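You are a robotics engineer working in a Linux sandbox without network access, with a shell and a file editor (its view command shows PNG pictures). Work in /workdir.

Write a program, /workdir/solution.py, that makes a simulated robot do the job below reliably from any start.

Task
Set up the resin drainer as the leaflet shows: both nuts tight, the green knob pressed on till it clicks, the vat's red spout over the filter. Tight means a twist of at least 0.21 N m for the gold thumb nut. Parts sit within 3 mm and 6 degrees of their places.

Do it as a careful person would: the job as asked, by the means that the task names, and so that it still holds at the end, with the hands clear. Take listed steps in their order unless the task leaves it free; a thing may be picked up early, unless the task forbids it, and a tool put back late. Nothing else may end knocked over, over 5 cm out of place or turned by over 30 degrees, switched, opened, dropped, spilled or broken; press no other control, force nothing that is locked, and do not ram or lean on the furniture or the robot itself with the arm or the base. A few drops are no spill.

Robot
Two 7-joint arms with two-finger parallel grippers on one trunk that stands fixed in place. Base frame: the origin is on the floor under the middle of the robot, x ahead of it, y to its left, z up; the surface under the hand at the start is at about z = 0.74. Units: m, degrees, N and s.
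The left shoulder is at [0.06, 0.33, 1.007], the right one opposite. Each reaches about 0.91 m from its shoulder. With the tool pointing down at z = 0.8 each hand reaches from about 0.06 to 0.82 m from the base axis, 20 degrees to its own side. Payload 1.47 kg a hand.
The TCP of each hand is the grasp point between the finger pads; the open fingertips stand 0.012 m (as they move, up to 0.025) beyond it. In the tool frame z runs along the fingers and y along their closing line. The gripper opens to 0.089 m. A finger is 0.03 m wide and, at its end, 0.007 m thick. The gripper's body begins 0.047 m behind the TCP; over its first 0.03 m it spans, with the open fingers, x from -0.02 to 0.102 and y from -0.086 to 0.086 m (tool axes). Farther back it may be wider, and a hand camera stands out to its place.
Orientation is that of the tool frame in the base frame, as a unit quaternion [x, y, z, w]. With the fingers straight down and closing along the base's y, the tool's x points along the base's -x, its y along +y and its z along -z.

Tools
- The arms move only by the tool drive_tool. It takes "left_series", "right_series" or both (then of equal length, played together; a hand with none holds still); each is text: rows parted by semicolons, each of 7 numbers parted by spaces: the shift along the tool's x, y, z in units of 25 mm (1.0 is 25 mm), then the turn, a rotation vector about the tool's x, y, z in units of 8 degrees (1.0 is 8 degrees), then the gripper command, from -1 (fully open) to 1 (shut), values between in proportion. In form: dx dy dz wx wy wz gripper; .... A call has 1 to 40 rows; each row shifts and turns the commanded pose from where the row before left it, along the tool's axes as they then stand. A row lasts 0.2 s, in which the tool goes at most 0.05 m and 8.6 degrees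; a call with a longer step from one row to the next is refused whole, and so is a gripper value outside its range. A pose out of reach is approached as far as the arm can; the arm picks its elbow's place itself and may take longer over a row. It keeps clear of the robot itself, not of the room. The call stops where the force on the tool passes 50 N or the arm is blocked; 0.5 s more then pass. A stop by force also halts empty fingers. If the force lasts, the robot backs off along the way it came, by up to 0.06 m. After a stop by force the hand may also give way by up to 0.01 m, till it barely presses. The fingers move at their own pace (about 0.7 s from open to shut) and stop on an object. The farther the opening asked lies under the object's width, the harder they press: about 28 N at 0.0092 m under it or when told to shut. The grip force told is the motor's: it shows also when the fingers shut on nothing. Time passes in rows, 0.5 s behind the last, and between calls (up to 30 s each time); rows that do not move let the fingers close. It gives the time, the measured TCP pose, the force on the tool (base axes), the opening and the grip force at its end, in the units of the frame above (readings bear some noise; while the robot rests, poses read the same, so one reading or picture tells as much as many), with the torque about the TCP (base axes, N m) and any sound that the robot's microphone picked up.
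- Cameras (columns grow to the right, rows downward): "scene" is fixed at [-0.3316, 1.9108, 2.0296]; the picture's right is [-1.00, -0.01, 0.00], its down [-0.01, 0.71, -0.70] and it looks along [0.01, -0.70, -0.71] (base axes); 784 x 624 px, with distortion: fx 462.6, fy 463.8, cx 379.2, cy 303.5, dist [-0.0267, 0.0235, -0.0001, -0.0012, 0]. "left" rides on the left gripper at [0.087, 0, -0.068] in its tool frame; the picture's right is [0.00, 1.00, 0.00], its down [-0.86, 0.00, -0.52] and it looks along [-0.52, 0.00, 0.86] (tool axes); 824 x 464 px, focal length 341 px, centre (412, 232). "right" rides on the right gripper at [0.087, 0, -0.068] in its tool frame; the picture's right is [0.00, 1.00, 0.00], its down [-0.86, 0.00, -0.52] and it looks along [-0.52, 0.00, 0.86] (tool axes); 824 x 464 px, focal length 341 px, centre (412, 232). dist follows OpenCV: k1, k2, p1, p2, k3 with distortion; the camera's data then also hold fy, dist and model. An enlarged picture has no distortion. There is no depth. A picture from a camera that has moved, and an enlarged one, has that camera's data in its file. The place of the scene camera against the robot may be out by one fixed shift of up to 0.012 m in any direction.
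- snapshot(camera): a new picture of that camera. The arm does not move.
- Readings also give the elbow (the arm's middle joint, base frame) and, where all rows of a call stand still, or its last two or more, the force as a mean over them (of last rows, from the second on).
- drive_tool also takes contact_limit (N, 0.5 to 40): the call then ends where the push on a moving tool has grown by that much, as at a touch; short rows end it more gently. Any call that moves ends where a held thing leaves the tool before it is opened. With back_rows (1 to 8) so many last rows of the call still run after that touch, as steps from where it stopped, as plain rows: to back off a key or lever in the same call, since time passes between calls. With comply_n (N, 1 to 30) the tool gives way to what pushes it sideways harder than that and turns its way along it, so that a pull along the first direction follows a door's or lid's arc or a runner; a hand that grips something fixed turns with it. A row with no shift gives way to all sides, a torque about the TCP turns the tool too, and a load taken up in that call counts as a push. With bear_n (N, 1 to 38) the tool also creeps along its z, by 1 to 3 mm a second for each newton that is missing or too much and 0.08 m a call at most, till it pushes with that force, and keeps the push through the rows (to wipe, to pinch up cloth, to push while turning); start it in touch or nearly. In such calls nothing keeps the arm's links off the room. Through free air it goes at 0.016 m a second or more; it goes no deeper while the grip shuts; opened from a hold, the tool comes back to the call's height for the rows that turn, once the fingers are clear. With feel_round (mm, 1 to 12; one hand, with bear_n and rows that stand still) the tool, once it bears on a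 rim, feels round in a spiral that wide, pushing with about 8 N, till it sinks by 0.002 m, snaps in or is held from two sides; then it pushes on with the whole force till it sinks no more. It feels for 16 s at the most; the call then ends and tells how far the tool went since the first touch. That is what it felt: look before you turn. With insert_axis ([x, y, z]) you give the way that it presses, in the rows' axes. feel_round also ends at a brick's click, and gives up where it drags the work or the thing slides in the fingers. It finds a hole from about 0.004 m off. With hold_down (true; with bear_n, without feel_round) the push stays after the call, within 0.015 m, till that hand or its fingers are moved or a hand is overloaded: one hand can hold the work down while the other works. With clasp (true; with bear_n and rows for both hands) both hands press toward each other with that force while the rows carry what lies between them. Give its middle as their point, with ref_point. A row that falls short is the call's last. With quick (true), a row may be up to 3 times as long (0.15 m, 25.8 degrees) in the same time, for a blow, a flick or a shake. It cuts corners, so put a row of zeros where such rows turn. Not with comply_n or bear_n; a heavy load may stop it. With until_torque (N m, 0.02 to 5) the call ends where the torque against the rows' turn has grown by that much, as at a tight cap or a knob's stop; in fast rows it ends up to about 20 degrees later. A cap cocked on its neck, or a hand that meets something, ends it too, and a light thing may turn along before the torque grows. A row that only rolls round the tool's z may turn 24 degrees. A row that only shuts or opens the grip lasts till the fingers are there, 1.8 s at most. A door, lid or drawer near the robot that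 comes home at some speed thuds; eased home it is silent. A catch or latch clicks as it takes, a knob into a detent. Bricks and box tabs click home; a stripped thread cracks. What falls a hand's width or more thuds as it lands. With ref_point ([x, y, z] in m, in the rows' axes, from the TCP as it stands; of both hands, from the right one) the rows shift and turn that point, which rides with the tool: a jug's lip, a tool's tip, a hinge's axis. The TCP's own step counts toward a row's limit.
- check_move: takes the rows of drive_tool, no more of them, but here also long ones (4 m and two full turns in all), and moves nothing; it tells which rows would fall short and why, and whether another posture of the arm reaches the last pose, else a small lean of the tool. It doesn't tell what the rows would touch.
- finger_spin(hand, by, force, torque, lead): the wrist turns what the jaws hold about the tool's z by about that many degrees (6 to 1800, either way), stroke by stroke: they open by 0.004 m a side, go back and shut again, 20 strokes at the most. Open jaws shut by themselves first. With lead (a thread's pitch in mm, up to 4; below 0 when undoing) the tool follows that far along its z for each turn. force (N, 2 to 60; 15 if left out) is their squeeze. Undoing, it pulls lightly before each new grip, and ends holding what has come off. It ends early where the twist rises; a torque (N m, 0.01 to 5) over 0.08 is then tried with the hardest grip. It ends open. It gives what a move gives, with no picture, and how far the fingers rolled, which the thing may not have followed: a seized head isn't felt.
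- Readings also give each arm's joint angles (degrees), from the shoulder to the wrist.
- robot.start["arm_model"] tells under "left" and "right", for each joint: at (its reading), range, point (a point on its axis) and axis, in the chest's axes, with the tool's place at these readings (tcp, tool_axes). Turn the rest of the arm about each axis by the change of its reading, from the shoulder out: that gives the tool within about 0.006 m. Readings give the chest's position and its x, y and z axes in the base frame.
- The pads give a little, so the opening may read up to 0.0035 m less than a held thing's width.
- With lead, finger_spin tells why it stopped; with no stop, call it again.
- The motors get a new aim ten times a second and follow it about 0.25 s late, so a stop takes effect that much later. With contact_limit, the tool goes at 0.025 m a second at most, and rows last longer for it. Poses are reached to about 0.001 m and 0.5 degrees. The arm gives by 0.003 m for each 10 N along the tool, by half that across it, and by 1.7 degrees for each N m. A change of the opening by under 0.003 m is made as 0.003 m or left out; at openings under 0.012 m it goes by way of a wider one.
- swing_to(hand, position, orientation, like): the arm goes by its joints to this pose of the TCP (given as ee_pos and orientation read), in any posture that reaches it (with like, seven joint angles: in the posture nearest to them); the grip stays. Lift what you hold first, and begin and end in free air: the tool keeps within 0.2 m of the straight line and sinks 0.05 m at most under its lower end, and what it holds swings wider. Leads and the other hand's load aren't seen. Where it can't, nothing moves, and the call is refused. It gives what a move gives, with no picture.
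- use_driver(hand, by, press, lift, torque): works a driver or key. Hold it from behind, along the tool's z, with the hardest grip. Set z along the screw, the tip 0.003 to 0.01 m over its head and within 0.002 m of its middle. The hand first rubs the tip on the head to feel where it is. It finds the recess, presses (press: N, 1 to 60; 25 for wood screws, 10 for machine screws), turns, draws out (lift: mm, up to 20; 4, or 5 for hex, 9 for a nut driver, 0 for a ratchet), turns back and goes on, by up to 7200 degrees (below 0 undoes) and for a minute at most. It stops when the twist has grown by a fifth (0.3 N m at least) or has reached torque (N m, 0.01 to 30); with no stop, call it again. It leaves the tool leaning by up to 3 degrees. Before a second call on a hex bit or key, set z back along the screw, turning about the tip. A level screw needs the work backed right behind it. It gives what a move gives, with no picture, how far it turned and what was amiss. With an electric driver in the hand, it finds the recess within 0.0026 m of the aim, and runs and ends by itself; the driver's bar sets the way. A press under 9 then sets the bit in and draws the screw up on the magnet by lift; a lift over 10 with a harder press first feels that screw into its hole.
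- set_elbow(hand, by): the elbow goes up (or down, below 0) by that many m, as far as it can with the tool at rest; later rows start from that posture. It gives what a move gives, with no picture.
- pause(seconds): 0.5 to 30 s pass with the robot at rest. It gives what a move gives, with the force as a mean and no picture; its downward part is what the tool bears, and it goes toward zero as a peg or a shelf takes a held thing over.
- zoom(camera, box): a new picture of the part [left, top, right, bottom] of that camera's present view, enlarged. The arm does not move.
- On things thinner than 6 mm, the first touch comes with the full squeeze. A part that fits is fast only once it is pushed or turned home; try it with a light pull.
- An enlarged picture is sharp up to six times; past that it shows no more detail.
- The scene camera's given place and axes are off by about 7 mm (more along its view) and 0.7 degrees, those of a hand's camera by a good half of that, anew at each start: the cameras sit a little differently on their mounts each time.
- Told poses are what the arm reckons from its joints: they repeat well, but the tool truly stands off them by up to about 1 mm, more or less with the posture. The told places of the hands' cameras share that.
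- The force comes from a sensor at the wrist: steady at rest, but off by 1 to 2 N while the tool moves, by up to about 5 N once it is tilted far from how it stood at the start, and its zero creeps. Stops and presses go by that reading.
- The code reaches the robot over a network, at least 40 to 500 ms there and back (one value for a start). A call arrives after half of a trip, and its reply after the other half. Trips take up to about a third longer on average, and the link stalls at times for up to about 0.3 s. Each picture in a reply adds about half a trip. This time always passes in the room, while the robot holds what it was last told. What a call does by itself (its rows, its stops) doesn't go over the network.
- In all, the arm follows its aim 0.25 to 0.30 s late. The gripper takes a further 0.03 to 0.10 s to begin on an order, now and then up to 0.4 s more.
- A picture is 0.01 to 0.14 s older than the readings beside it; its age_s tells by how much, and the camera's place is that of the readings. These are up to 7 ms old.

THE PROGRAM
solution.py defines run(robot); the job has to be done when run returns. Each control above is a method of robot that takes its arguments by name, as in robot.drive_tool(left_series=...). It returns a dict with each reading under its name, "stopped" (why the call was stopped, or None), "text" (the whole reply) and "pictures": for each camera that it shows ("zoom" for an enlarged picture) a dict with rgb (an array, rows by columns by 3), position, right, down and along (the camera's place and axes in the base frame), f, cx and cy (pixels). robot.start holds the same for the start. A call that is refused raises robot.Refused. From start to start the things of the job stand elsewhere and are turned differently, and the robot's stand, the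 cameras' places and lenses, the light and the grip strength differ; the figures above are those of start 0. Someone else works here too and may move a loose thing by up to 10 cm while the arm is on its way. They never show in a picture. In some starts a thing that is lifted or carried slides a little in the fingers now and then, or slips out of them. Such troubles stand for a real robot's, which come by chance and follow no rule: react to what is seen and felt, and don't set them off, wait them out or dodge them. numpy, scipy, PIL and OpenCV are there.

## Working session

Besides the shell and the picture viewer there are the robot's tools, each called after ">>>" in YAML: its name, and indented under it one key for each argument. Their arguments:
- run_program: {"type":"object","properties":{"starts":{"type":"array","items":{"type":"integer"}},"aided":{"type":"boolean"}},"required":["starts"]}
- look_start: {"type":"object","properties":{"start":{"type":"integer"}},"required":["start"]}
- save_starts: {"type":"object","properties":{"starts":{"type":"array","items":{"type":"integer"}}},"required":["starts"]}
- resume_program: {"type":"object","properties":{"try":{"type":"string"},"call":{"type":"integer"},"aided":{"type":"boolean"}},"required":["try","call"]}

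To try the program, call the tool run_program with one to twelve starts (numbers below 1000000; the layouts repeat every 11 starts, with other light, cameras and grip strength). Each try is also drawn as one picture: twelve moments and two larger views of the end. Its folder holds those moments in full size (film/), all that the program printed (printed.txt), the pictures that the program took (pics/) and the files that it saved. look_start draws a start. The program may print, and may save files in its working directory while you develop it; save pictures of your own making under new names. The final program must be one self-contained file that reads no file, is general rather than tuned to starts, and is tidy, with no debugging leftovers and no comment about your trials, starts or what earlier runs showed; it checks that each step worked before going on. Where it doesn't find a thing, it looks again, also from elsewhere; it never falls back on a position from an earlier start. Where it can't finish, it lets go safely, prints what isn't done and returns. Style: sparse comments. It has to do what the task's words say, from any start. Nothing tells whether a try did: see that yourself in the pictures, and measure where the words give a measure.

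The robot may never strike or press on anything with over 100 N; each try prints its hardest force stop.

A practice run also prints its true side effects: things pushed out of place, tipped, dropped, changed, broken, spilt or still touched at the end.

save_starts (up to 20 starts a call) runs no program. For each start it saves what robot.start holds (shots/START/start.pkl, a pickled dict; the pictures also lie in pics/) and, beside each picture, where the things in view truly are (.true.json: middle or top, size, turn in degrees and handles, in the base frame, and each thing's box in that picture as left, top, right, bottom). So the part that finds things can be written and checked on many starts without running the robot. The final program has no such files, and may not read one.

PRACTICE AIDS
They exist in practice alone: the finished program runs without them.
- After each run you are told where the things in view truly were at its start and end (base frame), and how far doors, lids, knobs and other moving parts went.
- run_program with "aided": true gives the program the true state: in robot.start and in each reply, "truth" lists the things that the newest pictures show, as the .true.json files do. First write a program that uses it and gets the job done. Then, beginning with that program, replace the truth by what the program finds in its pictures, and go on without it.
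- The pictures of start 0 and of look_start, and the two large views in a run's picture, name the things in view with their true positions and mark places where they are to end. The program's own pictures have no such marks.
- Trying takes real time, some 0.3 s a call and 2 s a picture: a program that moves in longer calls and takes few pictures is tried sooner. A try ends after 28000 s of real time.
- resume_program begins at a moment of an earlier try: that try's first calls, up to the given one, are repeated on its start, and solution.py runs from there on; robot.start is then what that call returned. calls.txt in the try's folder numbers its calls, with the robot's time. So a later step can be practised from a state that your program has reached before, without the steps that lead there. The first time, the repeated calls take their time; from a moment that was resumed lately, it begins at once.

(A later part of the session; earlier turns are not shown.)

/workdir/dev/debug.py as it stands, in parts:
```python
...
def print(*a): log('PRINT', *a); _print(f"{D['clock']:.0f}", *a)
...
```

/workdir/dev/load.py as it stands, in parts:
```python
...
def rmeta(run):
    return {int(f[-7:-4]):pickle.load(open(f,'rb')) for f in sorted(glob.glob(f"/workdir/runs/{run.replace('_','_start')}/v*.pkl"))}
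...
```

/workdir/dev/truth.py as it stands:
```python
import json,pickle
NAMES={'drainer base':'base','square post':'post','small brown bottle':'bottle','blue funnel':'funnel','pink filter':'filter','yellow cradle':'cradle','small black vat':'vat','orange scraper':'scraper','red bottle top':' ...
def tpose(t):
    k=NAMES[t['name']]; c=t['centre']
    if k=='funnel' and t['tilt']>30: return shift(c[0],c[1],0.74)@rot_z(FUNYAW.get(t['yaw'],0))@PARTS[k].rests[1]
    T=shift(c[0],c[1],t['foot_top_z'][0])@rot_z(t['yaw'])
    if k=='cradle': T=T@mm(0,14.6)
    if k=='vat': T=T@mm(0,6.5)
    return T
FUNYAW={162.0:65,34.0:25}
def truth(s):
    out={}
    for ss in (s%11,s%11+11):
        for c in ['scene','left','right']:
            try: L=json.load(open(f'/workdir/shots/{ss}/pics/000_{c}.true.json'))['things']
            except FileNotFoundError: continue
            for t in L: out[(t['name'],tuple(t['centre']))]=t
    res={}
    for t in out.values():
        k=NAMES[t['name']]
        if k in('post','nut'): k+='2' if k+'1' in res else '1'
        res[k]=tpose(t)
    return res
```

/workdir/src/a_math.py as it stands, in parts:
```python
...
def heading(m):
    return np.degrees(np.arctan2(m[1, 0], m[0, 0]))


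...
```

```bash
cd /workdir; cat src/e_view.py src/f_clear.py; cat dev/load.py
```

```text
# ---------------------------------------------------------------- pictures and edge fitting

# Each colour is a stretch in (log R/G, log B/G), counted from the bench's green.
HUES = {"bench": ((-0.08, -0.04), (0.05, 0.04)), "blue": ((0.08, 0.38), (-0.2, 0.9)),
        "lime": ((-0.05, -0.38), (-0.12, -0.9)), "pink": ((0.58, 0.24), (0.95, 0.38)),
        "red": ((0.88, 0.11), (1.5, 0.05)), "orange": ((0.8, -0.1), (0.95, -0.7)),
        "yellow": ((0.5, -0.4), (0.48, -1.2)), "wood": ((0.44, -0.07), (0.58, -0.2)),
        "grey": ((0.26, 0.2), (0.4, 0.08)), "cream": ((0.33, 0.04), (0.38, -0.04))}


def hue_table():
    grid = np.stack(np.meshgrid(*[np.arange(-100, 100) / 50] * 2, indexing="ij"), -1)
    likeness = {}
    for name, ends in HUES.items():
        a, b = np.array(ends)
        share = np.clip((grid - a) @ (b - a) / ((b - a) ** 2).sum(), 0, 1)[..., None]
        likeness[name] = np.exp(-np.linalg.norm(grid - a - share * (b - a), axis=-1) / 0.03)
    total = sum(likeness.values())
    return {name: (value / total).astype(np.float32).ravel() for name, value in likeness.items()}


HUE_TABLE = hue_table()


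class Lens:
    """What is learnt about a hand camera: how it truly sits, and how it renders the bench."""

    def __init__(self):
        self.mount, self.green = np.eye(4), None


class View:
    """One picture of a hand camera."""

    def __init__(self, picture, lens, tool, opening, arm):
        self.lens, self.tool, self.arm = lens, tool, arm
        self.told = frame(picture["position"], Rotation.from_matrix(np.column_stack(
            [picture["right"], picture["down"], picture["along"]])).as_matrix())
        self.f, self.centre = picture["f"], np.array([picture["cx"], picture["cy"]]) - 0.5
        self.picture, self.rgb = picture, picture["rgb"]
        self.size = np.array(self.rgb.shape[1::-1])
        smooth = cv2.GaussianBlur(self.rgb.astype(np.float32), (0, 0), 0.8)
        tone = np.sqrt(smooth + 8.0)
        self.tone = 2.0 * tone - 1.3 * tone.mean(2, keepdims=True)
        self.screens = [(finger_mesh(opening, 1.5), tool)]
        logs = np.log(cv2.GaussianBlur(smooth, (0, 0), 0.8) + 6.0)
        if lens.green is None:
            uv = self.project(np.mgrid[0.25:1:40j, -0.45:0.45:40j, BENCH:BENCH:1j].reshape(3, -1).T)[0]
            seen = logs[tuple(uv[self.inside(uv)].astype(int).T[::-1])]
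            greenness = seen[:, 1] - seen[:, 0]
            lens.green = np.median(seen[greenness > np.percentile(greenness, 50)], axis=0)
        logs -= lens.green
        cell = np.clip((logs[..., ::2] - logs[..., 1:2]) * 50 + 100.5, 0, 199).astype(np.uint16)
        self.hue, self.light = cell[..., 0] * 200 + cell[..., 1], logs[..., 1].astype(np.float16)

    @property
    def camera(self):
        return self.told @ self.lens.mount

    def colour(self, names, where=...):
        """How much each pixel looks like one of the colours."""
        hue, light = self.hue[where], self.light[where].astype(np.float32)
        likeness = [HUE_TABLE[name][hue] for name in names if name in HUES]
        if "black" in names:
            likeness.append(np.clip((-0.55 - light) / 0.2, 0, 1) * (1 - HUE_TABLE["bench"][hue]))
        if "white" in names:
            likeness.append(np.clip((light + 0.25) / 0.2, 0, 1) * HUE_TABLE["grey"][hue] + HUE_TABLE["cream"][hue])
        return np.minimum(sum(likeness), 1)

    def project(self, points):
        camera = self.camera
        local = (points - camera[:3, 3]) @ camera[:3, :3]
        return self.f * local[..., :2] / np.maximum(local[..., 2:], 1e-3) + self.centre, local[..., 2]

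    def inside(self, uv, border=0):
        return ((uv >= border) & (uv <= self.size - 1 - border)).all(-1)

    def faces(self, mesh, pose):
        uv, depth = self.project(apply(pose, mesh.points))
        return (depth > 0.03).any() and (uv.max(0) > 0).all() and (uv.min(0) < self.size).all()

    def eye(self, pose):
        return (inverse(pose) @ self.camera)[:3, 3]

    def shaded(self, points, balls):
        """Which points (rows) lie behind which balls (columns)."""
        eye = self.camera[:3, 3]
        rays, centres = points - eye, balls[:, :3] - eye
        along = unit(rays) @ centres.T
        return (((centres ** 2).sum(1) - along ** 2 < balls[:, 3] ** 2) & (along > -balls[:, 3])
                & (along - balls[:, 3] < np.linalg.norm(rays, axis=1)[:, None]))

    def hidden(self, points, bodies):
        """Which points lie behind the robot or one of the (mesh, pose) bodies."""
        uv, depth = self.project(points)
        out, bodies = self.shaded(points, self.arm).any(1), self.screens + bodies
        bounds = np.array([[*apply(pose, mesh.middle[None])[0], mesh.radius] for mesh, pose in bodies])
        for k in np.flatnonzero(self.shaded(points, bounds).any(0)):
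            mesh, pose = bodies[k]
            t, z = self.project(apply(pose, mesh.facing(self.eye(pose))[0]))
            t, z = t[z.min(1) > 0.005], z[z.min(1) > 0.005]
            if not len(t):
                continue
            near = np.flatnonzero(~out & ((uv >= t.min((0, 1))) & (uv <= t.max((0, 1)))).all(1))
            corners = np.concatenate([t, np.ones((len(t), 3, 1))], 2)
            flat = np.abs(np.linalg.det(corners)) < 1e-3
            if not len(near) or flat.all():
                continue
            weights = np.linalg.inv(corners[~flat]).transpose(2, 1, 0).astype(np.float32)
            w = np.column_stack([uv[near], np.ones(len(near))]).astype(np.float32) @ weights
            i, j = np.nonzero(w.min(0) >= 0)
            surface = 1 / (w[:, i, j].T / z[~flat][j]).sum(1)
            out[near[i[surface < depth[near[i]] - 0.002]]] = True
        return out

    def cover(self, bodies, balls=()):
        """A mask of the bodies and balls, a little wide."""
        mask = np.zeros(self.hue.shape, np.uint8)
        for mesh, pose in bodies:
            t, z = self.project(apply(pose, mesh.facing(self.eye(pose))[0]))
            for corners in t[z.min(1) > 0.005].round().astype(np.int32):
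                cv2.fillConvexPoly(mask, corners, 1)
        for ball in balls:
            uv, depth = self.project(ball[:3])
            if depth > ball[3]:
                cv2.circle(mask, (int(uv[0]), int(uv[1])), int(1.2 * self.f * ball[3] / depth), 1, -1)
        return cv2.dilate(mask, np.ones((7, 7), np.uint8)).astype(np.float32)

    def plan(self, image, z, corner, cell, shape):
        """The image as it lies on the level z: rows along x, columns along y."""
        camera = self.camera
        lens = np.array([[self.f, 0, self.centre[0]], [0, self.f, self.centre[1]], [0, 0, 1]])
        warp = lens @ camera[:3, :3].T @ np.column_stack([Y * cell, X * cell, [*corner, z] - camera[:3, 3]])
        ahead = warp[2, 0] * np.arange(shape[1]) + warp[2, 1] * np.arange(shape[0])[:, None] + warp[2, 2] > 0.03
        flat = cv2.warpPerspective(image, warp, shape[::-1], flags=cv2.INTER_LINEAR | cv2.WARP_INVERSE_MAP)
        return flat * ahead[..., None]

    def sample(self, image, uv):
        uv = uv.astype(np.float32)
        return cv2.remap(image, uv[..., 0], uv[..., 1], cv2.INTER_LINEAR, borderMode=cv2.BORDER_REPLICATE)


class Outline:
    """Points on the edges that a body shows in a view, and the contrast met across each."""

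    def __init__(self, view, mesh, pose, others, count=900):
        self.view = view
        shown = mesh.facing(view.eye(pose))[1]
        uv, depth = view.project(apply(pose, mesh.edges[shown]))
        length = np.linalg.norm(uv[:, 1] - uv[:, 0], axis=1) * (depth.min(1) > 0.03)
        total = np.concatenate([[0], np.cumsum(length)])
        marks = np.arange(1.0, total[-1], max(3.0, total[-1] / 8000))
        k = np.searchsorted(total, marks) - 1
        share = ((marks - total[k]) / length[k])[:, None]
        local = mesh.edges[shown[k], 0] * (1 - share) + mesh.edges[shown[k], 1] * share
        world = apply(pose, local)
        keep = np.flatnonzero(view.inside(view.project(world)[0], 4))
        keep = keep[::len(keep) // count + 1]
        keep = keep[~view.hidden(world[keep], [(mesh, pose), *others])]
        self.edge, self.share = shown[k[keep]], share[keep]
        self.local, self.along = local[keep], unit(uv[k[keep], 1] - uv[k[keep], 0])
        self.across = self.along[:, ::-1] * [1, -1]

    def scan(self, pose, reach):
        """Read the contrast up to reach (m) to both sides of the edges at this pose."""
        view, camera = self.view, self.view.camera
        self.world = apply(pose, self.local)
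        uv, depth = view.project(self.world)
        self.scale = view.f / np.maximum(depth, 0.03)
        self.pixels = int(np.clip(reach * np.median(self.scale), 3, 70))
        steps = np.arange(-self.pixels - 1, self.pixels + 2)[:, None]
        line = uv[:, None] + steps * self.across[:, None]
        profile = sum(view.sample(view.tone, line + s * self.along[:, None]) for s in (-1.5, 0, 1.5)) / 3
        self.contrast = np.linalg.norm(profile[:, 2:] - profile[:, :-2], axis=2) * view.inside(line[:, 1:-1], 1)
        tilt = -(self.across * (uv - view.centre)).sum(1) / view.f
        self.slope = np.column_stack([self.across, tilt]) @ camera[:3, :3].T * self.scale[:, None]

    def jacobian(self, origin):
        """Pixels across each edge per shift and turn of the body about origin."""
        return np.hstack([self.slope, np.cross(self.world - origin, self.slope)])

    def merit(self):
        """How much of an edge there is at each offset."""
        c = self.contrast
        ridge = c - 0.7 * cv2.blur(c, (9, 1))
        return np.sqrt(np.clip(ridge / 1.2, 0, 1)).astype(np.float32)

    def nearest(self):
        """Offset (pixels) of the best edge near each point, and a weight for it."""
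        c, rows = self.contrast, np.arange(len(self.contrast))
        offsets = np.arange(1, c.shape[1] - 1) - self.pixels
        peak = (c[:, 1:-1] >= c[:, :-2]) & (c[:, 1:-1] > c[:, 2:])
        score = peak * np.sqrt(c[:, 1:-1]) * np.exp(-(offsets / self.pixels) ** 2)
        k = score.argmax(1)
        a, b, d = c[rows, k], c[rows, k + 1], c[rows, k + 2]
        found = offsets[k] + np.clip(0.5 * (a - d) / np.minimum(a - 2 * b + d, -1e-6), -0.5, 0.5)
        return found, np.clip((b - 0.2) / 0.5, 0, 1) * peak[rows, k]


# ---------------------------------------------------------------- clearance

def gripper_balls(opening):
    """Balls (x, y, z, radius) round the gripper in the tool frame, with the margin each needs."""
    w, tip = opening * 500, fingertip(opening) * 1000
    knee = np.array([np.interp(w, (0, 13.5, 29, 44.5), v) for v in ((41, 54, 66, 76), (-48, -52, -62, -73))])
    balls = [(x, y, z, 29) for x in (-4, 12) for y in (-28, 0, 28) for z in (-72,)]
    balls += [(0, y, z, 44) for y in (-16, 16) for z in (-100, -130)]
    balls += [(-42, 0, -103, 27), (50, 0, -112, 22), (70, 0, -100, 20), (90, 0, -86, 29)]
    for s in (1, -1):
        balls += [(x, s * (w + 3.5), tip - 3.5, 5) for x in (-11.5, -4, 4, 11.5)]
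        balls += [(x, s * (w + 6.5), tip - z, 8.5) for x in (-9, 0, 9) for z in (15, 26, 37)]
        for t in (0, 1 / 3, 2 / 3, 1):
            y, z = (1 - t) * np.array([w + 8, tip - 50]) + t * knee
            balls.append((0, s * y, z, 15))
        balls.append((0, s * (knee[0] + 35) / 2, knee[1] / 2 - 45, 18))
    return np.array(balls) / 1000


ARM_BALLS = [np.array(balls) / 1000 for balls in (
    [(0, 0, 110, 80), (10, 0, 200, 75), (52, 0, 293, 95)],
    [(-55, 0, 50, 80), (-77, 0, 130, 65), (-77, 0, 200, 65), (-77, 0, 270, 75), (-77, 0, 342, 80)],
    [(-45, 0, 0, 65), (-76, 0, -25, 55), (-76, 0, 30, 55), (-76, 0, 80, 50)])]


def carried(poses, balls):
    """The balls, put at each of the poses."""
    centres = apply(poses, balls[:, :3])
    return np.concatenate([centres, np.broadcast_to(balls[:, 3:], centres.shape[:-1] + (1,))], -1)


def arm_balls(links):
    return np.concatenate([carried(link, balls) for link, balls in zip(links, ARM_BALLS)], -2)


def ball_gaps(a, b):
    """Least gap between two sets of balls, for each leading index."""
    d = np.linalg.norm(a[..., :, None, :3] - b[..., None, :, :3], axis=-1)
    return (d - a[..., :, None, 3] - b[..., None, :, 3]).min((-1, -2))


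class Obstacle:
    FAR = 0.04

    def __init__(self, solids, pose=np.eye(4)):
        self.solids = [(inverse(pose @ at), size) for at, size in solids]
        signs = np.array(np.meshgrid(*[(-1, 1)] * 3)).reshape(3, -1).T
        corners = np.concatenate([apply(pose @ at, signs * size[:3]) for at, size in solids])
        self.low, self.high = corners.min(0) - self.FAR, corners.max(0) + self.FAR

    def gaps(self, balls):
        """Least gap to each set of balls (sets by balls by 4), up to FAR."""
        near = np.ones(balls.shape[:2], bool)
        for k in range(3):
            near &= (balls[..., k] + balls[..., 3] > self.low[k]) & (balls[..., k] - balls[..., 3] < self.high[k])
        out = np.full(near.shape, self.FAR)
        near_balls = balls[near]
        least = np.full(len(near_balls), self.FAR)
        for into, size in self.solids if len(near_balls) else ():
            x, y, z = (np.abs(apply(into, near_balls[:, :3])) - size[:3] + [size[3], size[3], 0]).T
            side = np.hypot(np.maximum(x, 0), np.maximum(y, 0)) + np.minimum(np.maximum(x, y), 0) - size[3]
            d = np.hypot(np.maximum(side, 0), np.maximum(z, 0)) + np.minimum(np.maximum(side, z), 0)
            least = np.minimum(least, d - near_balls[:, 3])
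        out[near] = least
        return out.min(1)


def trunk(chains):
    """The robot's own stand."""
    solids = [drum(90, 0, 1420, (-50, 0)), box(300, 200, 1350, 1650, (0, 0)), box(260, 860, 560, 760, (30, 0))]
    return Obstacle(solids + [drum(80, 700, 1080, chain.shoulder[:2] * 1000) for chain in chains])
import glob,sys,pickle,time
for _f in sorted(glob.glob('/workdir/src/[a-y]_*.py')): exec(compile(open(_f).read(),_f,'exec'))
np.set_printoptions(precision=3,suppress=True,linewidth=170)
def savei(n,im): cv2.imwrite(n,np.ascontiguousarray(im[...,::-1]))
def start(s): return pickle.load(open(f'/workdir/shots/{s}/start.pkl','rb'))
exec(open('/workdir/dev/truth.py').read())
L0={h:Lens() for h in HANDS}
def lview(f,lens=None):
    d=pickle.load(open(f,'rb')); t=d['told']
    if lens is None:
        lens=Lens(); lens.mount=d['mount']; lens.green=d.get('green',np.log(np.array([95,125,100.])).astype('f4'))
    v=View(dict(rgb=d['rgb'],position=t[:3,3],right=t[:3,0],down=t[:3,1],along=t[:3,2],f=d['f'],cx=d['centre'][0]+.5,cy=d['centre'][1]+.5),lens,d['tool'],d['opening'],d.get('arm',np.zeros((0,4)))); v.hand=d['hand']; v.opening=d['opening']
    return v
def overlay(v,bodies,box=None,k=3,gain=1.4):
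    box=box or (0,0,824,464); im=cv2.resize(np.clip(v.rgb[box[1]:box[3],box[0]:box[2]]*gain,0,255).astype('u1'),None,fx=k,fy=k,interpolation=cv2.INTER_CUBIC)
    for i,(m,p) in enumerate(bodies):
        o=Outline(v,m,p,bodies[:i]+bodies[i+1:],150)
        for u in (v.project(apply(p,o.local))[0]-box[:2]+.5)*k-.5: cv2.circle(im,(int(round(u[0])),int(round(u[1]))),1 if k>1.2 else 0,(255,255,0) if i%2 else (0,255,255),-1)
    return im
def tposes(L):
    res={}
    for t in L:
        k=NAMES[t['name']]
        if k in('post','nut'): k+='2' if k+'1' in res else '1'
        res[k]=tpose(t)
    return res
def survey(s,run='011'):
    d=pickle.load(open(f'/workdir/runs/{run}_start{s}/survey.pkl','rb')); lens={h:Lens() for h in HANDS}; vs=[]; seen={}
    for v in d['views']:
        h=v['hand']; st=v['state']
        vs.append(View(v['pic'],lens[h],frame(st[h+'_ee_pos'],Rotation.from_quat(st[h+'_orientation']).as_matrix()),st[h+'_opening'],armb(d['start'],st,other(h)))); vs[-1].hand=h
        for t in st.get('truth',[]): seen[(t['name'],tuple(np.round(np.array(t['centre'])*50)))]=t
    return vs,tposes(seen.values())
CC=dict(bench=(0,90,0),blue=(0,0,255),lime=(120,255,0),pink=(255,100,255),red=(255,0,0),orange=(255,128,0),yellow=(255,255,0),wood=(170,120,70),grey=(128,128,128))
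def classes(v):
    im=sum(v.colour([n])[...,None]*np.array(c) for n,c in CC.items())
    k=v.colour(['black'])[...,None]; w=v.colour(['white'])[...,None]
    return (im*(1-k)*(1-w)+255*w).astype('u1')

def armb(s0,st,h):
    chest=frame(s0["chest position"], np.array(s0["chest axes"]).T); links=Chain(s0['arm_model'][h],chest).links(st[h+'_joint angles'])
    return np.concatenate([arm_balls(links),carried(links[3],gripper_balls(WIDEST))])

def rview(run,k):
    """view k of a run like '013_4'; .d holds the state after it was used"""
    folder=f"/workdir/runs/{run.replace('_','_start')}"; f=glob.glob(f'{folder}/v{k:03d}.pkl')
    if not f: return None
    d=pickle.load(open(f[0],'rb')); t=d['told']
    allp=sorted((x for x in glob.glob(f"{folder}/pics/*.png") if 'scene' not in x),key=lambda x:(int(x.split('/')[-1].split('_')[0]),x)); g=[allp[k-1]]
    assert np.abs(np.array(json.load(open(g[0][:-3]+'json'))['position'])-t[:3,3]).max()<5e-4,(run,k)
    lens=Lens(); lens.mount=d['mount']; lens.green=d['green']
    v=View(dict(rgb=cv2.imread(g[0])[...,::-1].copy(),position=t[:3,3],right=t[:3,0],down=t[:3,1],along=t[:3,2],f=d['f'],cx=d['centre'][0]+.5,cy=d['centre'][1]+.5),lens,d['tool'],d['opening'],d['arm'])
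    v.hand,v.opening,v.d,v.k,v.run=d['hand'],d['opening'],d,k,run; v.zoomed=d['f']>360
    return v
def rmeta(run):
    return {int(f[-7:-4]):pickle.load(open(f,'rb')) for f in sorted(glob.glob(f"/workdir/runs/{run.replace('_','_start')}/v*.pkl"))}
def true_of(d,name,near):
    ts=[t for t in d['truth'] if NAMES.get(t['name'])==kind(name)]
    return min(ts,key=lambda t:np.linalg.norm(np.array(t['centre'])-near)) if ts else None
def rsurvey(run,n=9):
    folder=f"/workdir/runs/{run.replace('_','_start')}"; lens={h:Lens() for h in HANDS}; vs=[]
    allp=sorted((x for x in glob.glob(f"{folder}/pics/*.png") if 'scene' not in x),key=lambda x:(int(x.split('/')[-1].split('_')[0]),x))
    M=rmeta(run); n=min(M)-1
    mount={d['hand']:inverse(d['tool'])@d['told'] for d in M.values()}
    for f in allp[:n]:
        j=json.load(open(f[:-3]+'json')); h=f.split('_')[-1][:-4]; pic=dict(j,rgb=cv2.imread(f)[...,::-1].copy())
        cam=frame(j['position'],np.column_stack([j['right'],j['down'],j['along']])); tool=cam@inverse(mount[h]); tool[:3,:3]=Rotation.from_matrix(tool[:3,:3]).as_matrix()
        v=View(pic,lens[h],tool,WIDEST,np.zeros((0,4))); v.hand=h; vs.append(v)
    return vs
```

```bash
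cd /workdir; cat dev/mont.py; ls runs/024_start16 | grep -E "v(118|119|120|121|203|204|205|207|208)"; python3 dev/mont.py 2 824 runs/024_start16/v118*.jpg runs/024_start16/v119*.jpg runs/024_start16/v204*.jpg runs/024_start16/v205*.jpg
```

```text
import sys
from PIL import Image, ImageDraw
def mont(files,out,cols=3,w=550,crop=None):
    ims=[]
    for f in files:
        im=Image.open(f).convert('RGB')
        if crop: im=im.crop(crop)
        im=im.resize((w,int(im.size[1]*w/im.size[0])),Image.LANCZOS)
        ImageDraw.Draw(im).text((3,3),f.split('/')[-1][:-4],fill=(255,255,0)); ims.append(im)
    h=max(i.size[1] for i in ims)
    m=Image.new('RGB',(w*cols,h*((len(ims)+cols-1)//cols)))
    for i,im in enumerate(ims): m.paste(im,(w*(i%cols),h*(i//cols)))
    m.save(out)
if __name__=='__main__':
    crop=None; a=sys.argv[1:]
    if a[0]=='sq': crop=(180,0,644,464); a=a[1:]
    mont(a[2:],'/tmp/m.png',int(a[0]),int(a[1]),crop)
v118.pkl
v118_look.jpg
v119.pkl
v119_look.jpg
v120.pkl
v120_look.jpg
v121.pkl
v121_look.jpg
v203.pkl
v203_look.jpg
v204.pkl
v204_look.jpg
v205.pkl
v205_look.jpg
v207.pkl
v207_look.jpg
v208.pkl
v208_look.jpg
```

View /tmp/m.png

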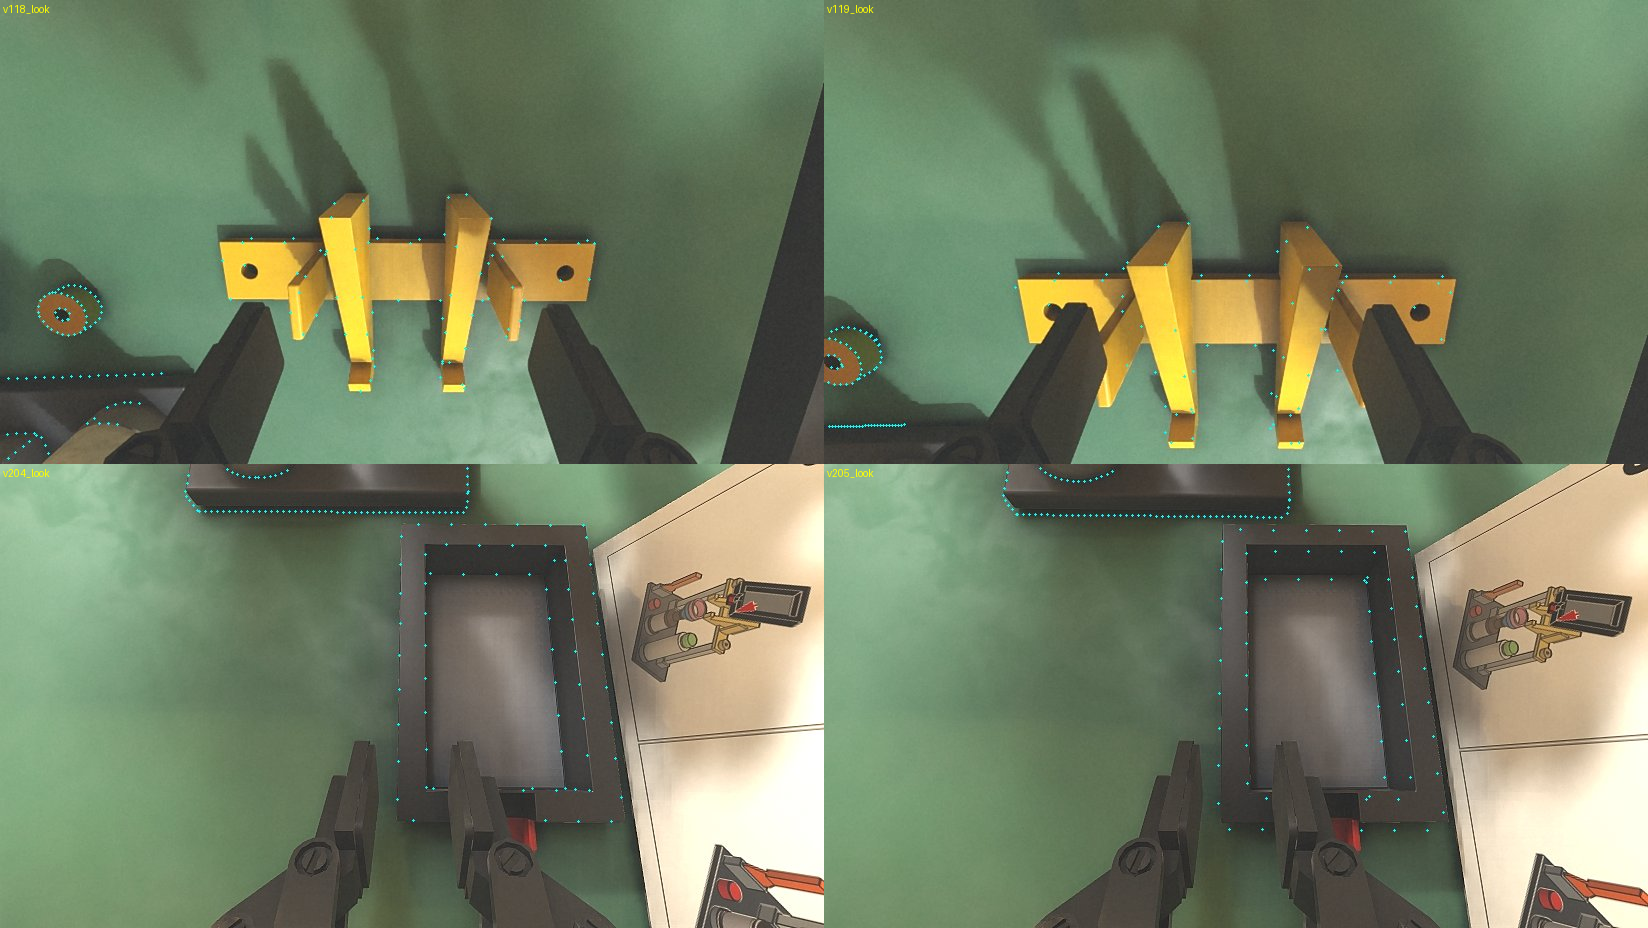

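```bash
cd /workdir; python3 dev/lg.py 024_12 | cut -c1-150 | head -90
```

```text
 22.7 > search ==== funnel
 48.9 < find funnel 1.10 [0.6 0.4 0.76] on None T[ 0.6 -0.9 1.1] tilt 65.1/65
 48.9 > fetch cap l g0(0) 1.0+0.4=1.4 to [ 0.6 -0.05]
 75.5 < lower height -0.1 off [ 0.3 -0.5]
 78.5 < confirm cap seat d[ 0.4 -0.2 0.5] 120.0deg
 78.5 > fetch scraper l g0(0) 0.3+0.3=0.6 to [0.61 0.01]
 108.0 < lower height 27.2 off [ 0. -0.2]
 110.6 < lower height 27.5 off [ 0.3 -0.3]
 113.4 < lower height 27.3 off [-1.7 -0.5]
 116.1 < lower height 27.2 off [0.4 0.1]
 118.9 < lower height 27.4 off [0.2 0.3]
 121.6 < lower height 27.0 off [-0.8 0.6]
 124.2 < lower height 28.5 off [ 0.7 -0.9]
 127.1 < lower height 27.3 off [-0.2 0.9]
 129.5 < lower height 29.4 off [-0.2 -0.2]
 132.1 < lower height 29.8 off [ 1.3 -0.7]
 134.8 < lower height 29.7 off [0.9 1.4]
 137.5 < lower height 30.0 off [ 1.2 -0.9]
 140.2 < lower height 30.2 off [-1.2 0.8]
 142.8 < lower height 30.0 off [-1.5 0.5]
 152.4 < lower height 29.9 off [1.6 0.1]
 155.2 < lower height 30.0 off [2.3 1.7]
 158.7 < lower height 29.7 off [1. 0.5]
 161.5 < lower height 30.1 off [ 0.7 -0.5]
 164.3 < lower height 29.8 off [ 0.3 -0.1]
 167.0 < lower height 30.2 off [-0.4 1. ]
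 169.6 < lower height 30.4 off [-1. 0.7]
 172.3 < lower height 30.2 off [-1.6 -2. ]
 175.2 < lower height 30.0 off [-0.8 -0.6]
 177.8 < lower height 30.2 off [-0.4 0.4]
 180.5 < lower height 30.0 off [1.2 1.1]
 183.0 < lower height 30.0 off [1.3 0.5]
 185.8 < lower height 29.9 off [ 1. -0.3]
 188.7 < lower height 29.9 off [ 1.2 -0.8]
 189.9 held v35 scraper [0.6 0.32] 104 d[ 1.8 -0.5 -0. ] 2.8deg T[ 2.8 -0.7 29.3] tilt 2.6/2 yaw 0.6
 191.7 held v36 scraper [0.12 0.08] 362 d[-2.5 0.5 0. ] 3.5deg T[ 0. -0.2 28.5] tilt 2.3/1 yaw 0.5
 196.1 < lower height 29.8 off [-0.4 -0.6]
 198.8 < lower height 29.5 off [ 1.4 -0.1]
 201.6 < lower height 29.4 off [1.1 0.1]
 204.3 < lower height 29.4 off [0.5 0.9]
 207.0 < lower height 29.4 off [0.5 0.3]
 209.8 < lower height 29.9 off [ 1.9 -1.3]
 212.8 < lower height 29.8 off [0. 0.1]
 215.5 < lower height 29.7 off [-2.5 1. ]
 218.1 < lower height 29.8 off [-0.7 -0.8]
 220.8 < lower height 29.8 off [-0.7 -0.9]
 223.7 < lower height 29.7 off [ 0.3 -0.2]
 226.6 < lower height 29.9 off [3.3 0.6]
 229.2 < lower height 30.0 off [0.6 0.6]
 232.3 < lower height 30.2 off [-2.5 -1.7]
 234.3 held v38 scraper [0.73 0.04 0.69 0.6] SLID 102 d[ 2.2 0.1 -2.2] 7.8deg T[ 2.3 0.2 31.3] tilt 7.0/2 yaw -0.2
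 243.4 < lower height 31.0 off [ 0. -0.4]
 246.2 < lower height 31.5 off [-0.2 -0.5]
 249.0 < lower height 31.5 off [-1.4 -0.6]
 251.7 < lower height 31.5 off [-1.6 0. ]
 254.3 < lower height 31.4 off [-1.3 0. ]
 257.1 < lower height 31.2 off [-0.7 0.3]
 259.8 < lower height 30.9 off [1.5 0.4]
 262.6 < lower height 30.7 off [1.7 0.8]
 265.6 < lower height 31.1 off [3.3 0.2]
 268.4 < lower height 31.5 off [-0.7 -0.3]
 271.2 < lower height 31.6 off [-3.4 -1.1]
 273.9 < lower height 31.1 off [-1.1 -0.7]
 276.8 < lower height 31.2 off [1.6 0.9]
 279.4 < lower height 31.2 off [-0.5 -1.3]
 280.7 held v43 scraper [0.27 0.06] 106 d[-1.8 -0.2 -0.1] 1.1deg T[-0.6 -0.2 30.5] tilt 1.0/1 yaw -0.5
 282.3 held v44 scraper [0.0 0.0] 398 d[ 2.6 0.2 -0.2] 3.3deg T[ 1.8 -0.6 30.7] tilt 2.8/2 yaw -1.0
 294.0 < lower height 31.3 off [-1.1 -1.1]
 296.6 < lower height 31.3 off [1.2 1.4]
 299.4 < lower height 31.3 off [1.7 0.4]
 302.2 < lower height 31.4 off [ 0.7 -0.4]
 304.9 < lower height 31.3 off [ 1.2 -0.6]
 307.8 < lower height 31.5 off [0.9 0.1]
 310.7 < lower height 31.2 off [-2.3 -1.8]
 313.4 < lower height 31.6 off [-1.4 -0. ]
 315.9 < lower height 30.9 off [-0.7 0.8]
 318.4 < lower height 30.9 off [0.5 0.4]
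 322.3 < lower height 31.2 off [2.6 0.2]
 325.1 < lower height 31.5 off [ 1.8 -0.7]
 327.8 < lower height 31.5 off [ 0.5 -0. ]
 330.6 < lower height 31.4 off [-3.1 -0.8]
 337.7 < lower height 31.4 off [0.2 0.3]
 340.2 < lower height 31.2 off [ 0.7 -1.2]
 343.0 < lower height 30.8 off [ 1.5 -0.3]
 345.9 < lower height 31.0 off [ 1.5 -0.2]
 348.6 < lower height 31.1 off [0.7 0.3]
 351.4 < lower height 30.9 off [-0.4 1.5]
 354.0 < lower height 31.1 off [-0.7 -0.2]
 356.8 < lower height 31.3 off [ 0.6 -2.2]
 359.7 < lower height 31.3 off [ 0.1 -0. ]
```

```bash
cd /workdir; python3 dev/lg.py 024_12 78 111 -a; ls runs/024_start12/ | grep scraper | head -12
```

```text
 78.5 #41 drive l 6 p [595.8 -46.8 842.1] F [-0.2 -0.1 -0.3] w 42.9 0.0 q
 78.5 refit v18 base True [0.88] 610 tint 1.00 0.00 39 d[ 0.4 -0.1 0. ] 0.0deg T[ 0.7 -0.2 -0.2] yaw 0.4
 78.5 refit v18 block True [1.0] 265 tint 0.94 0.00 38 d[-0.2 -0.4 0. ] 0.2deg T[-0.9 -0.4 0. ] yaw 0.3
 78.5 refit v18 scraper True [0.75] 70 tint 0.88 0.00 13 d[ 1. -0.8 0. ] 1.0deg T[ 1.1 -1.4 -0.1] tilt 2.6/2 yaw 1.7
 78.5 refit v18 roll True [0.98] 100 tint 0.80 0.00 28 d[ 0.3 -0.2 0. ] 0.0deg T[ 0.2 -0.5 0. ]
 78.5 refit v18 cap True [1.0] 110 tint 0.87 0.00 47 d[ 0.4 -0.2 0.5] 1.7deg T[ 0.5 -0.7 0.6] tilt 1.7/0
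 78.5 < confirm cap seat d[ 0.4 -0.2 0.5] 120.0deg
 78.5 > install ==== scraper
 78.5 > fetch scraper l g0(0) 0.3+0.3=0.6 to [0.61 0.01]
 80.5 #43 drive l 1 p [595.8 -46.9 842.5] F [-0.1 -0.1 -0.2] w 28.9 0.0 q
 82.7 #44 swing l p [569.5 123.9 924.3] F [-0.1 -0.1 -0.2] w 28.9 0.1 [26 17 -6 103 5 60 33]
 82.7 refit v19 scraper True [0.99] 109 tint 1.00 0.00 7 d[-0.6 0.5 -0. ] 0.8deg T[ 0.5 -0.9 -0.1] tilt 2.7/2 yaw 1.1
 82.7 refit v19 base True [0.78] 407 tint 0.99 0.00 41 d[-0. -0. 0.] 0.0deg T[ 0.7 -0.2 -0.2] yaw 0.4
 82.7 refit v19 block True [1.0] 435 tint 0.92 0.00 46 d[ 0.1 -0.3 0. ] 0.2deg T[-0.8 -0.7 0. ] yaw 0.1
 82.7 refit v19 post1 True [0.93] 235 tint 0.92 0.00 25 d[ 0.9 -1.6 0. ] 1.2deg T[ 0.3 -1.4 0.5] tilt 0.5/0 yaw 1.5
 82.7 refit v19 roll True [0.97] 79 tint 0.62 0.00 20 d[0.5 0. 0. ] 0.0deg T[ 0.8 -0.4 0. ]
 86.2 #46 drive l 9 {6} p [568.6 122.6 884. ] F [-0.1 -0.3 -0.1] w 28.9 0.1 q
 86.2 refit v20 scraper True [0.99] 144 tint 0.97 0.00 17 d[ 0.6 0.4 -0. ] 0.4deg T[ 0.9 -0.8 -0.2] tilt 2.5/2 yaw 0.7
 88.4 #48 drive l 6 {6} p [568. 121.2 854.2] F [-0.3 -0.1 -0.2] w 28.9 0.0 q
 88.4 refit v21 scraper True [0.99] 195 tint 0.97 0.00 16 d[ 0.1 -0.3 0. ] 0.5deg T[ 1. -1.1 -0.1] tilt 2.4/2 yaw 0.4
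 90.0 #50 drive l 1 p [568.1 121.2 854.6] F [-0.3 -0.3 0.0] w 13.3 27.9 q
 90.0 held v22 scraper [0.0 0.0] 83 d[ 0.5 0.6 -0.1] 0.9deg T[ 1.5 -0.2 -0. ] tilt 2.7/2 yaw -0.3
 92.3 #52 drive l 7 p [568. 121.2 904.1] F [-0.3 0.0 -0.4] w 13.3 27.7 q
 92.3 > insert ==
 93.9 #53 swing l p [611.8 5.1 908.3] F [0.1 0.0 -0.6] w 13.3 27.7 [29 38 2 73 0 70 32]
 93.9 held v23 scraper [0.62 0.25 0.99 0.96] 99 d[-0.6 -0.1 0.1] 1.1deg T[ 0.4 -0.4 -0.5] tilt 1.1/1 yaw -0.6
 93.9 refit v23 base True [0.88] 493 tint 0.99 0.00 47 d[-0.2 -0.1 0. ] 0.0deg T[ 0.5 -0.4 -0.2] yaw 0.4
 93.9 refit v23 block True [1.0] 509 tint 0.88 0.00 55 d[-0. 0.1 0. ] 0.1deg T[-0.8 -0.6 0. ] yaw 0.3
 95.5 #55 drive l 3 {4} p [611.4 5.3 898.8] F [0.0 -0.3 -0.4] w 13.3 27.6 q
 95.5 held v24 scraper [0.0 0.0] 393 d[ 0.9 0. -0.1] 2.4deg T[ 0.8 -0.3 0.1] tilt 2.4/0 yaw -0.4
 95.5 refit v24 base True [0.91] 784 tint 0.99 0.00 54 d[-0.2 0.1 0. ] 0.0deg T[ 0.3 -0.3 -0.2] yaw 0.4
 97.2 #58 drive l 2 p [611.8 5.3 907.8] F [-0.3 0.1 -0.2] w 12.9 28.0 q
 98.4 #59 drive l 3 {4} p [611.7 5.3 898. ] F [-0.1 -0.2 -0.4] w 12.9 27.7 q
 98.4 held v26 scraper [0.0 0.0] 369 d[-0.7 0.2 0.1] 2.8deg T[ 0.4 -0.9 -0.8] tilt 2.9/2 yaw 0.3
 98.4 refit v26 base True [0.92] 835 tint 0.99 0.00 51 d[ 0.1 -0.1 -0. ] 0.0deg T[ 0.4 -0.4 -0.2] yaw 0.4
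 100.1 #62 drive l 2 p [610.3 6.4 907.7] F [-0.2 -0.1 -0.8] w 12.9 27.9 q
 101.3 #63 drive l 3 {4} p [610.6 4.9 898. ] F [-0.2 -0.1 -0.3] w 12.9 27.7 q
 101.3 held v28 scraper [0.0 0.0] 388 d[ 0.4 0.1 -0.1] 2.6deg T[ 1.2 -1. -0.7] tilt 2.8/1 yaw 0.0
 101.3 refit v28 base True [0.92] 820 tint 0.99 0.00 54 d[-0. -0.1 0. ] 0.0deg T[ 0.3 -0.4 -0.2] yaw 0.4
 103.1 #66 drive l 2 p [612.9 5.7 909.1] F [0.3 -0.3 -0.8] w 12.9 28.2 q
 104.2 #67 drive l 2 {6} p [611.2 5.8 908.9] F [-0.2 0.0 -0.4] w 12.9 27.8 q
 108.0 #68 drive l 15 {4} p [612.6 5.5 889.8] F [-0.1 -0.1 0.3] w 12.9 27.3 STOP15 
 108.0 < lower height 27.2 off [ 0. -0.2]
 109.1 #69 drive l 2 {6} p [611.7 6.6 891.9] F [-0.2 0.1 -0.5] w 12.9 27.6 q
 110.6 #70 drive l 4 {4} p [612. 6.4 890.1] F [-0.2 -0.1 0.4] w 12.9 28.0 STOP4 
 110.6 < lower height 27.5 off [ 0.3 -0.3]
v022_scraper.jpg
v023_scraper.jpg
v024_scraper.jpg
v025_scraper_z.jpg
v026_scraper.jpg
v027_scraper_z.jpg
v028_scraper.jpg
v029_scraper_z.jpg
v030_scraper.jpg
v031_scraper.jpg
v032_scraper_z.jpg
v033_scraper.jpg
```

```bash
cd /workdir; python3 dev/mont.py 2 824 runs/024_start12/v022*.jpg runs/024_start12/v028*.jpg runs/024_start12/v029*.jpg runs/024_start12/v032*.jpg; python3 - <<'E'
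exec(open('dev/load.py').read())
M=rmeta('024_12')
for k in (21,22,23,24,26,28,30,31,33,35):
    d=M[k]; t=[t for t in d['truth'] if 'scraper' in t['name']][0]; print(k,t['centre'],t['yaw'],t['tilt'],t['size'], d['tool'][:3,3], heading(d['tool']), [ (t['centre'],t['yaw']) for t in d['truth'] if 'base' in t['name']])
E
```

```text
21 [0.568, 0.12, 0.808] -77.0 2 [0.013, 0.05, 0.124] [0.568 0.121 0.854] 13.542223592232466 [([0.654, -0.112, 0.761], -89.0)]
22 [0.568, 0.119, 0.808] -76.0 2 [0.013, 0.05, 0.124] [0.568 0.121 0.855] 13.542223592232466 [([0.654, -0.112, 0.761], -89.0)]
23 [0.611, 0.005, 0.862] -88.0 1 [0.013, 0.05, 0.124] [0.612 0.005 0.908] 1.2606088154312338 [([0.654, -0.112, 0.761], -89.0)]
24 [0.612, 0.005, 0.852] -88.0 0 [0.013, 0.05, 0.124] [0.611 0.005 0.899] 1.3747995017121415 [([0.654, -0.112, 0.761], -89.0)]
26 [0.61, 0.005, 0.852] -89.0 2 [0.013, 0.05, 0.124] [0.612 0.005 0.898] 1.0186346304188343 [([0.654, -0.112, 0.761], -89.0)]
28 [0.611, 0.005, 0.852] -89.0 1 [0.013, 0.05, 0.124] [0.611 0.005 0.898] 0.9171849504858969 [([0.654, -0.112, 0.761], -89.0)]
30 [0.609, 0.004, 0.832] -89.0 2 [0.013, 0.05, 0.124] [0.61  0.004 0.908] 1.2560188730735482 [([0.654, -0.112, 0.761], -89.0)]
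31 [0.61, 0.004, 0.822] -89.0 3 [0.013, 0.05, 0.124] [0.609 0.004 0.898] 1.2571074360857637 [([0.654, -0.112, 0.761], -89.0)]
33 [0.61, 0.005, 0.824] -89.0 2 [0.013, 0.05, 0.124] [0.61  0.005 0.9  ] 1.0275808263795891 [([0.654, -0.112, 0.761], -89.0)]
35 [0.61, 0.004, 0.832] -89.0 2 [0.013, 0.05, 0.124] [0.61  0.003 0.908] 1.1481582055881199 [([0.654, -0.112, 0.761], -89.0)]
```

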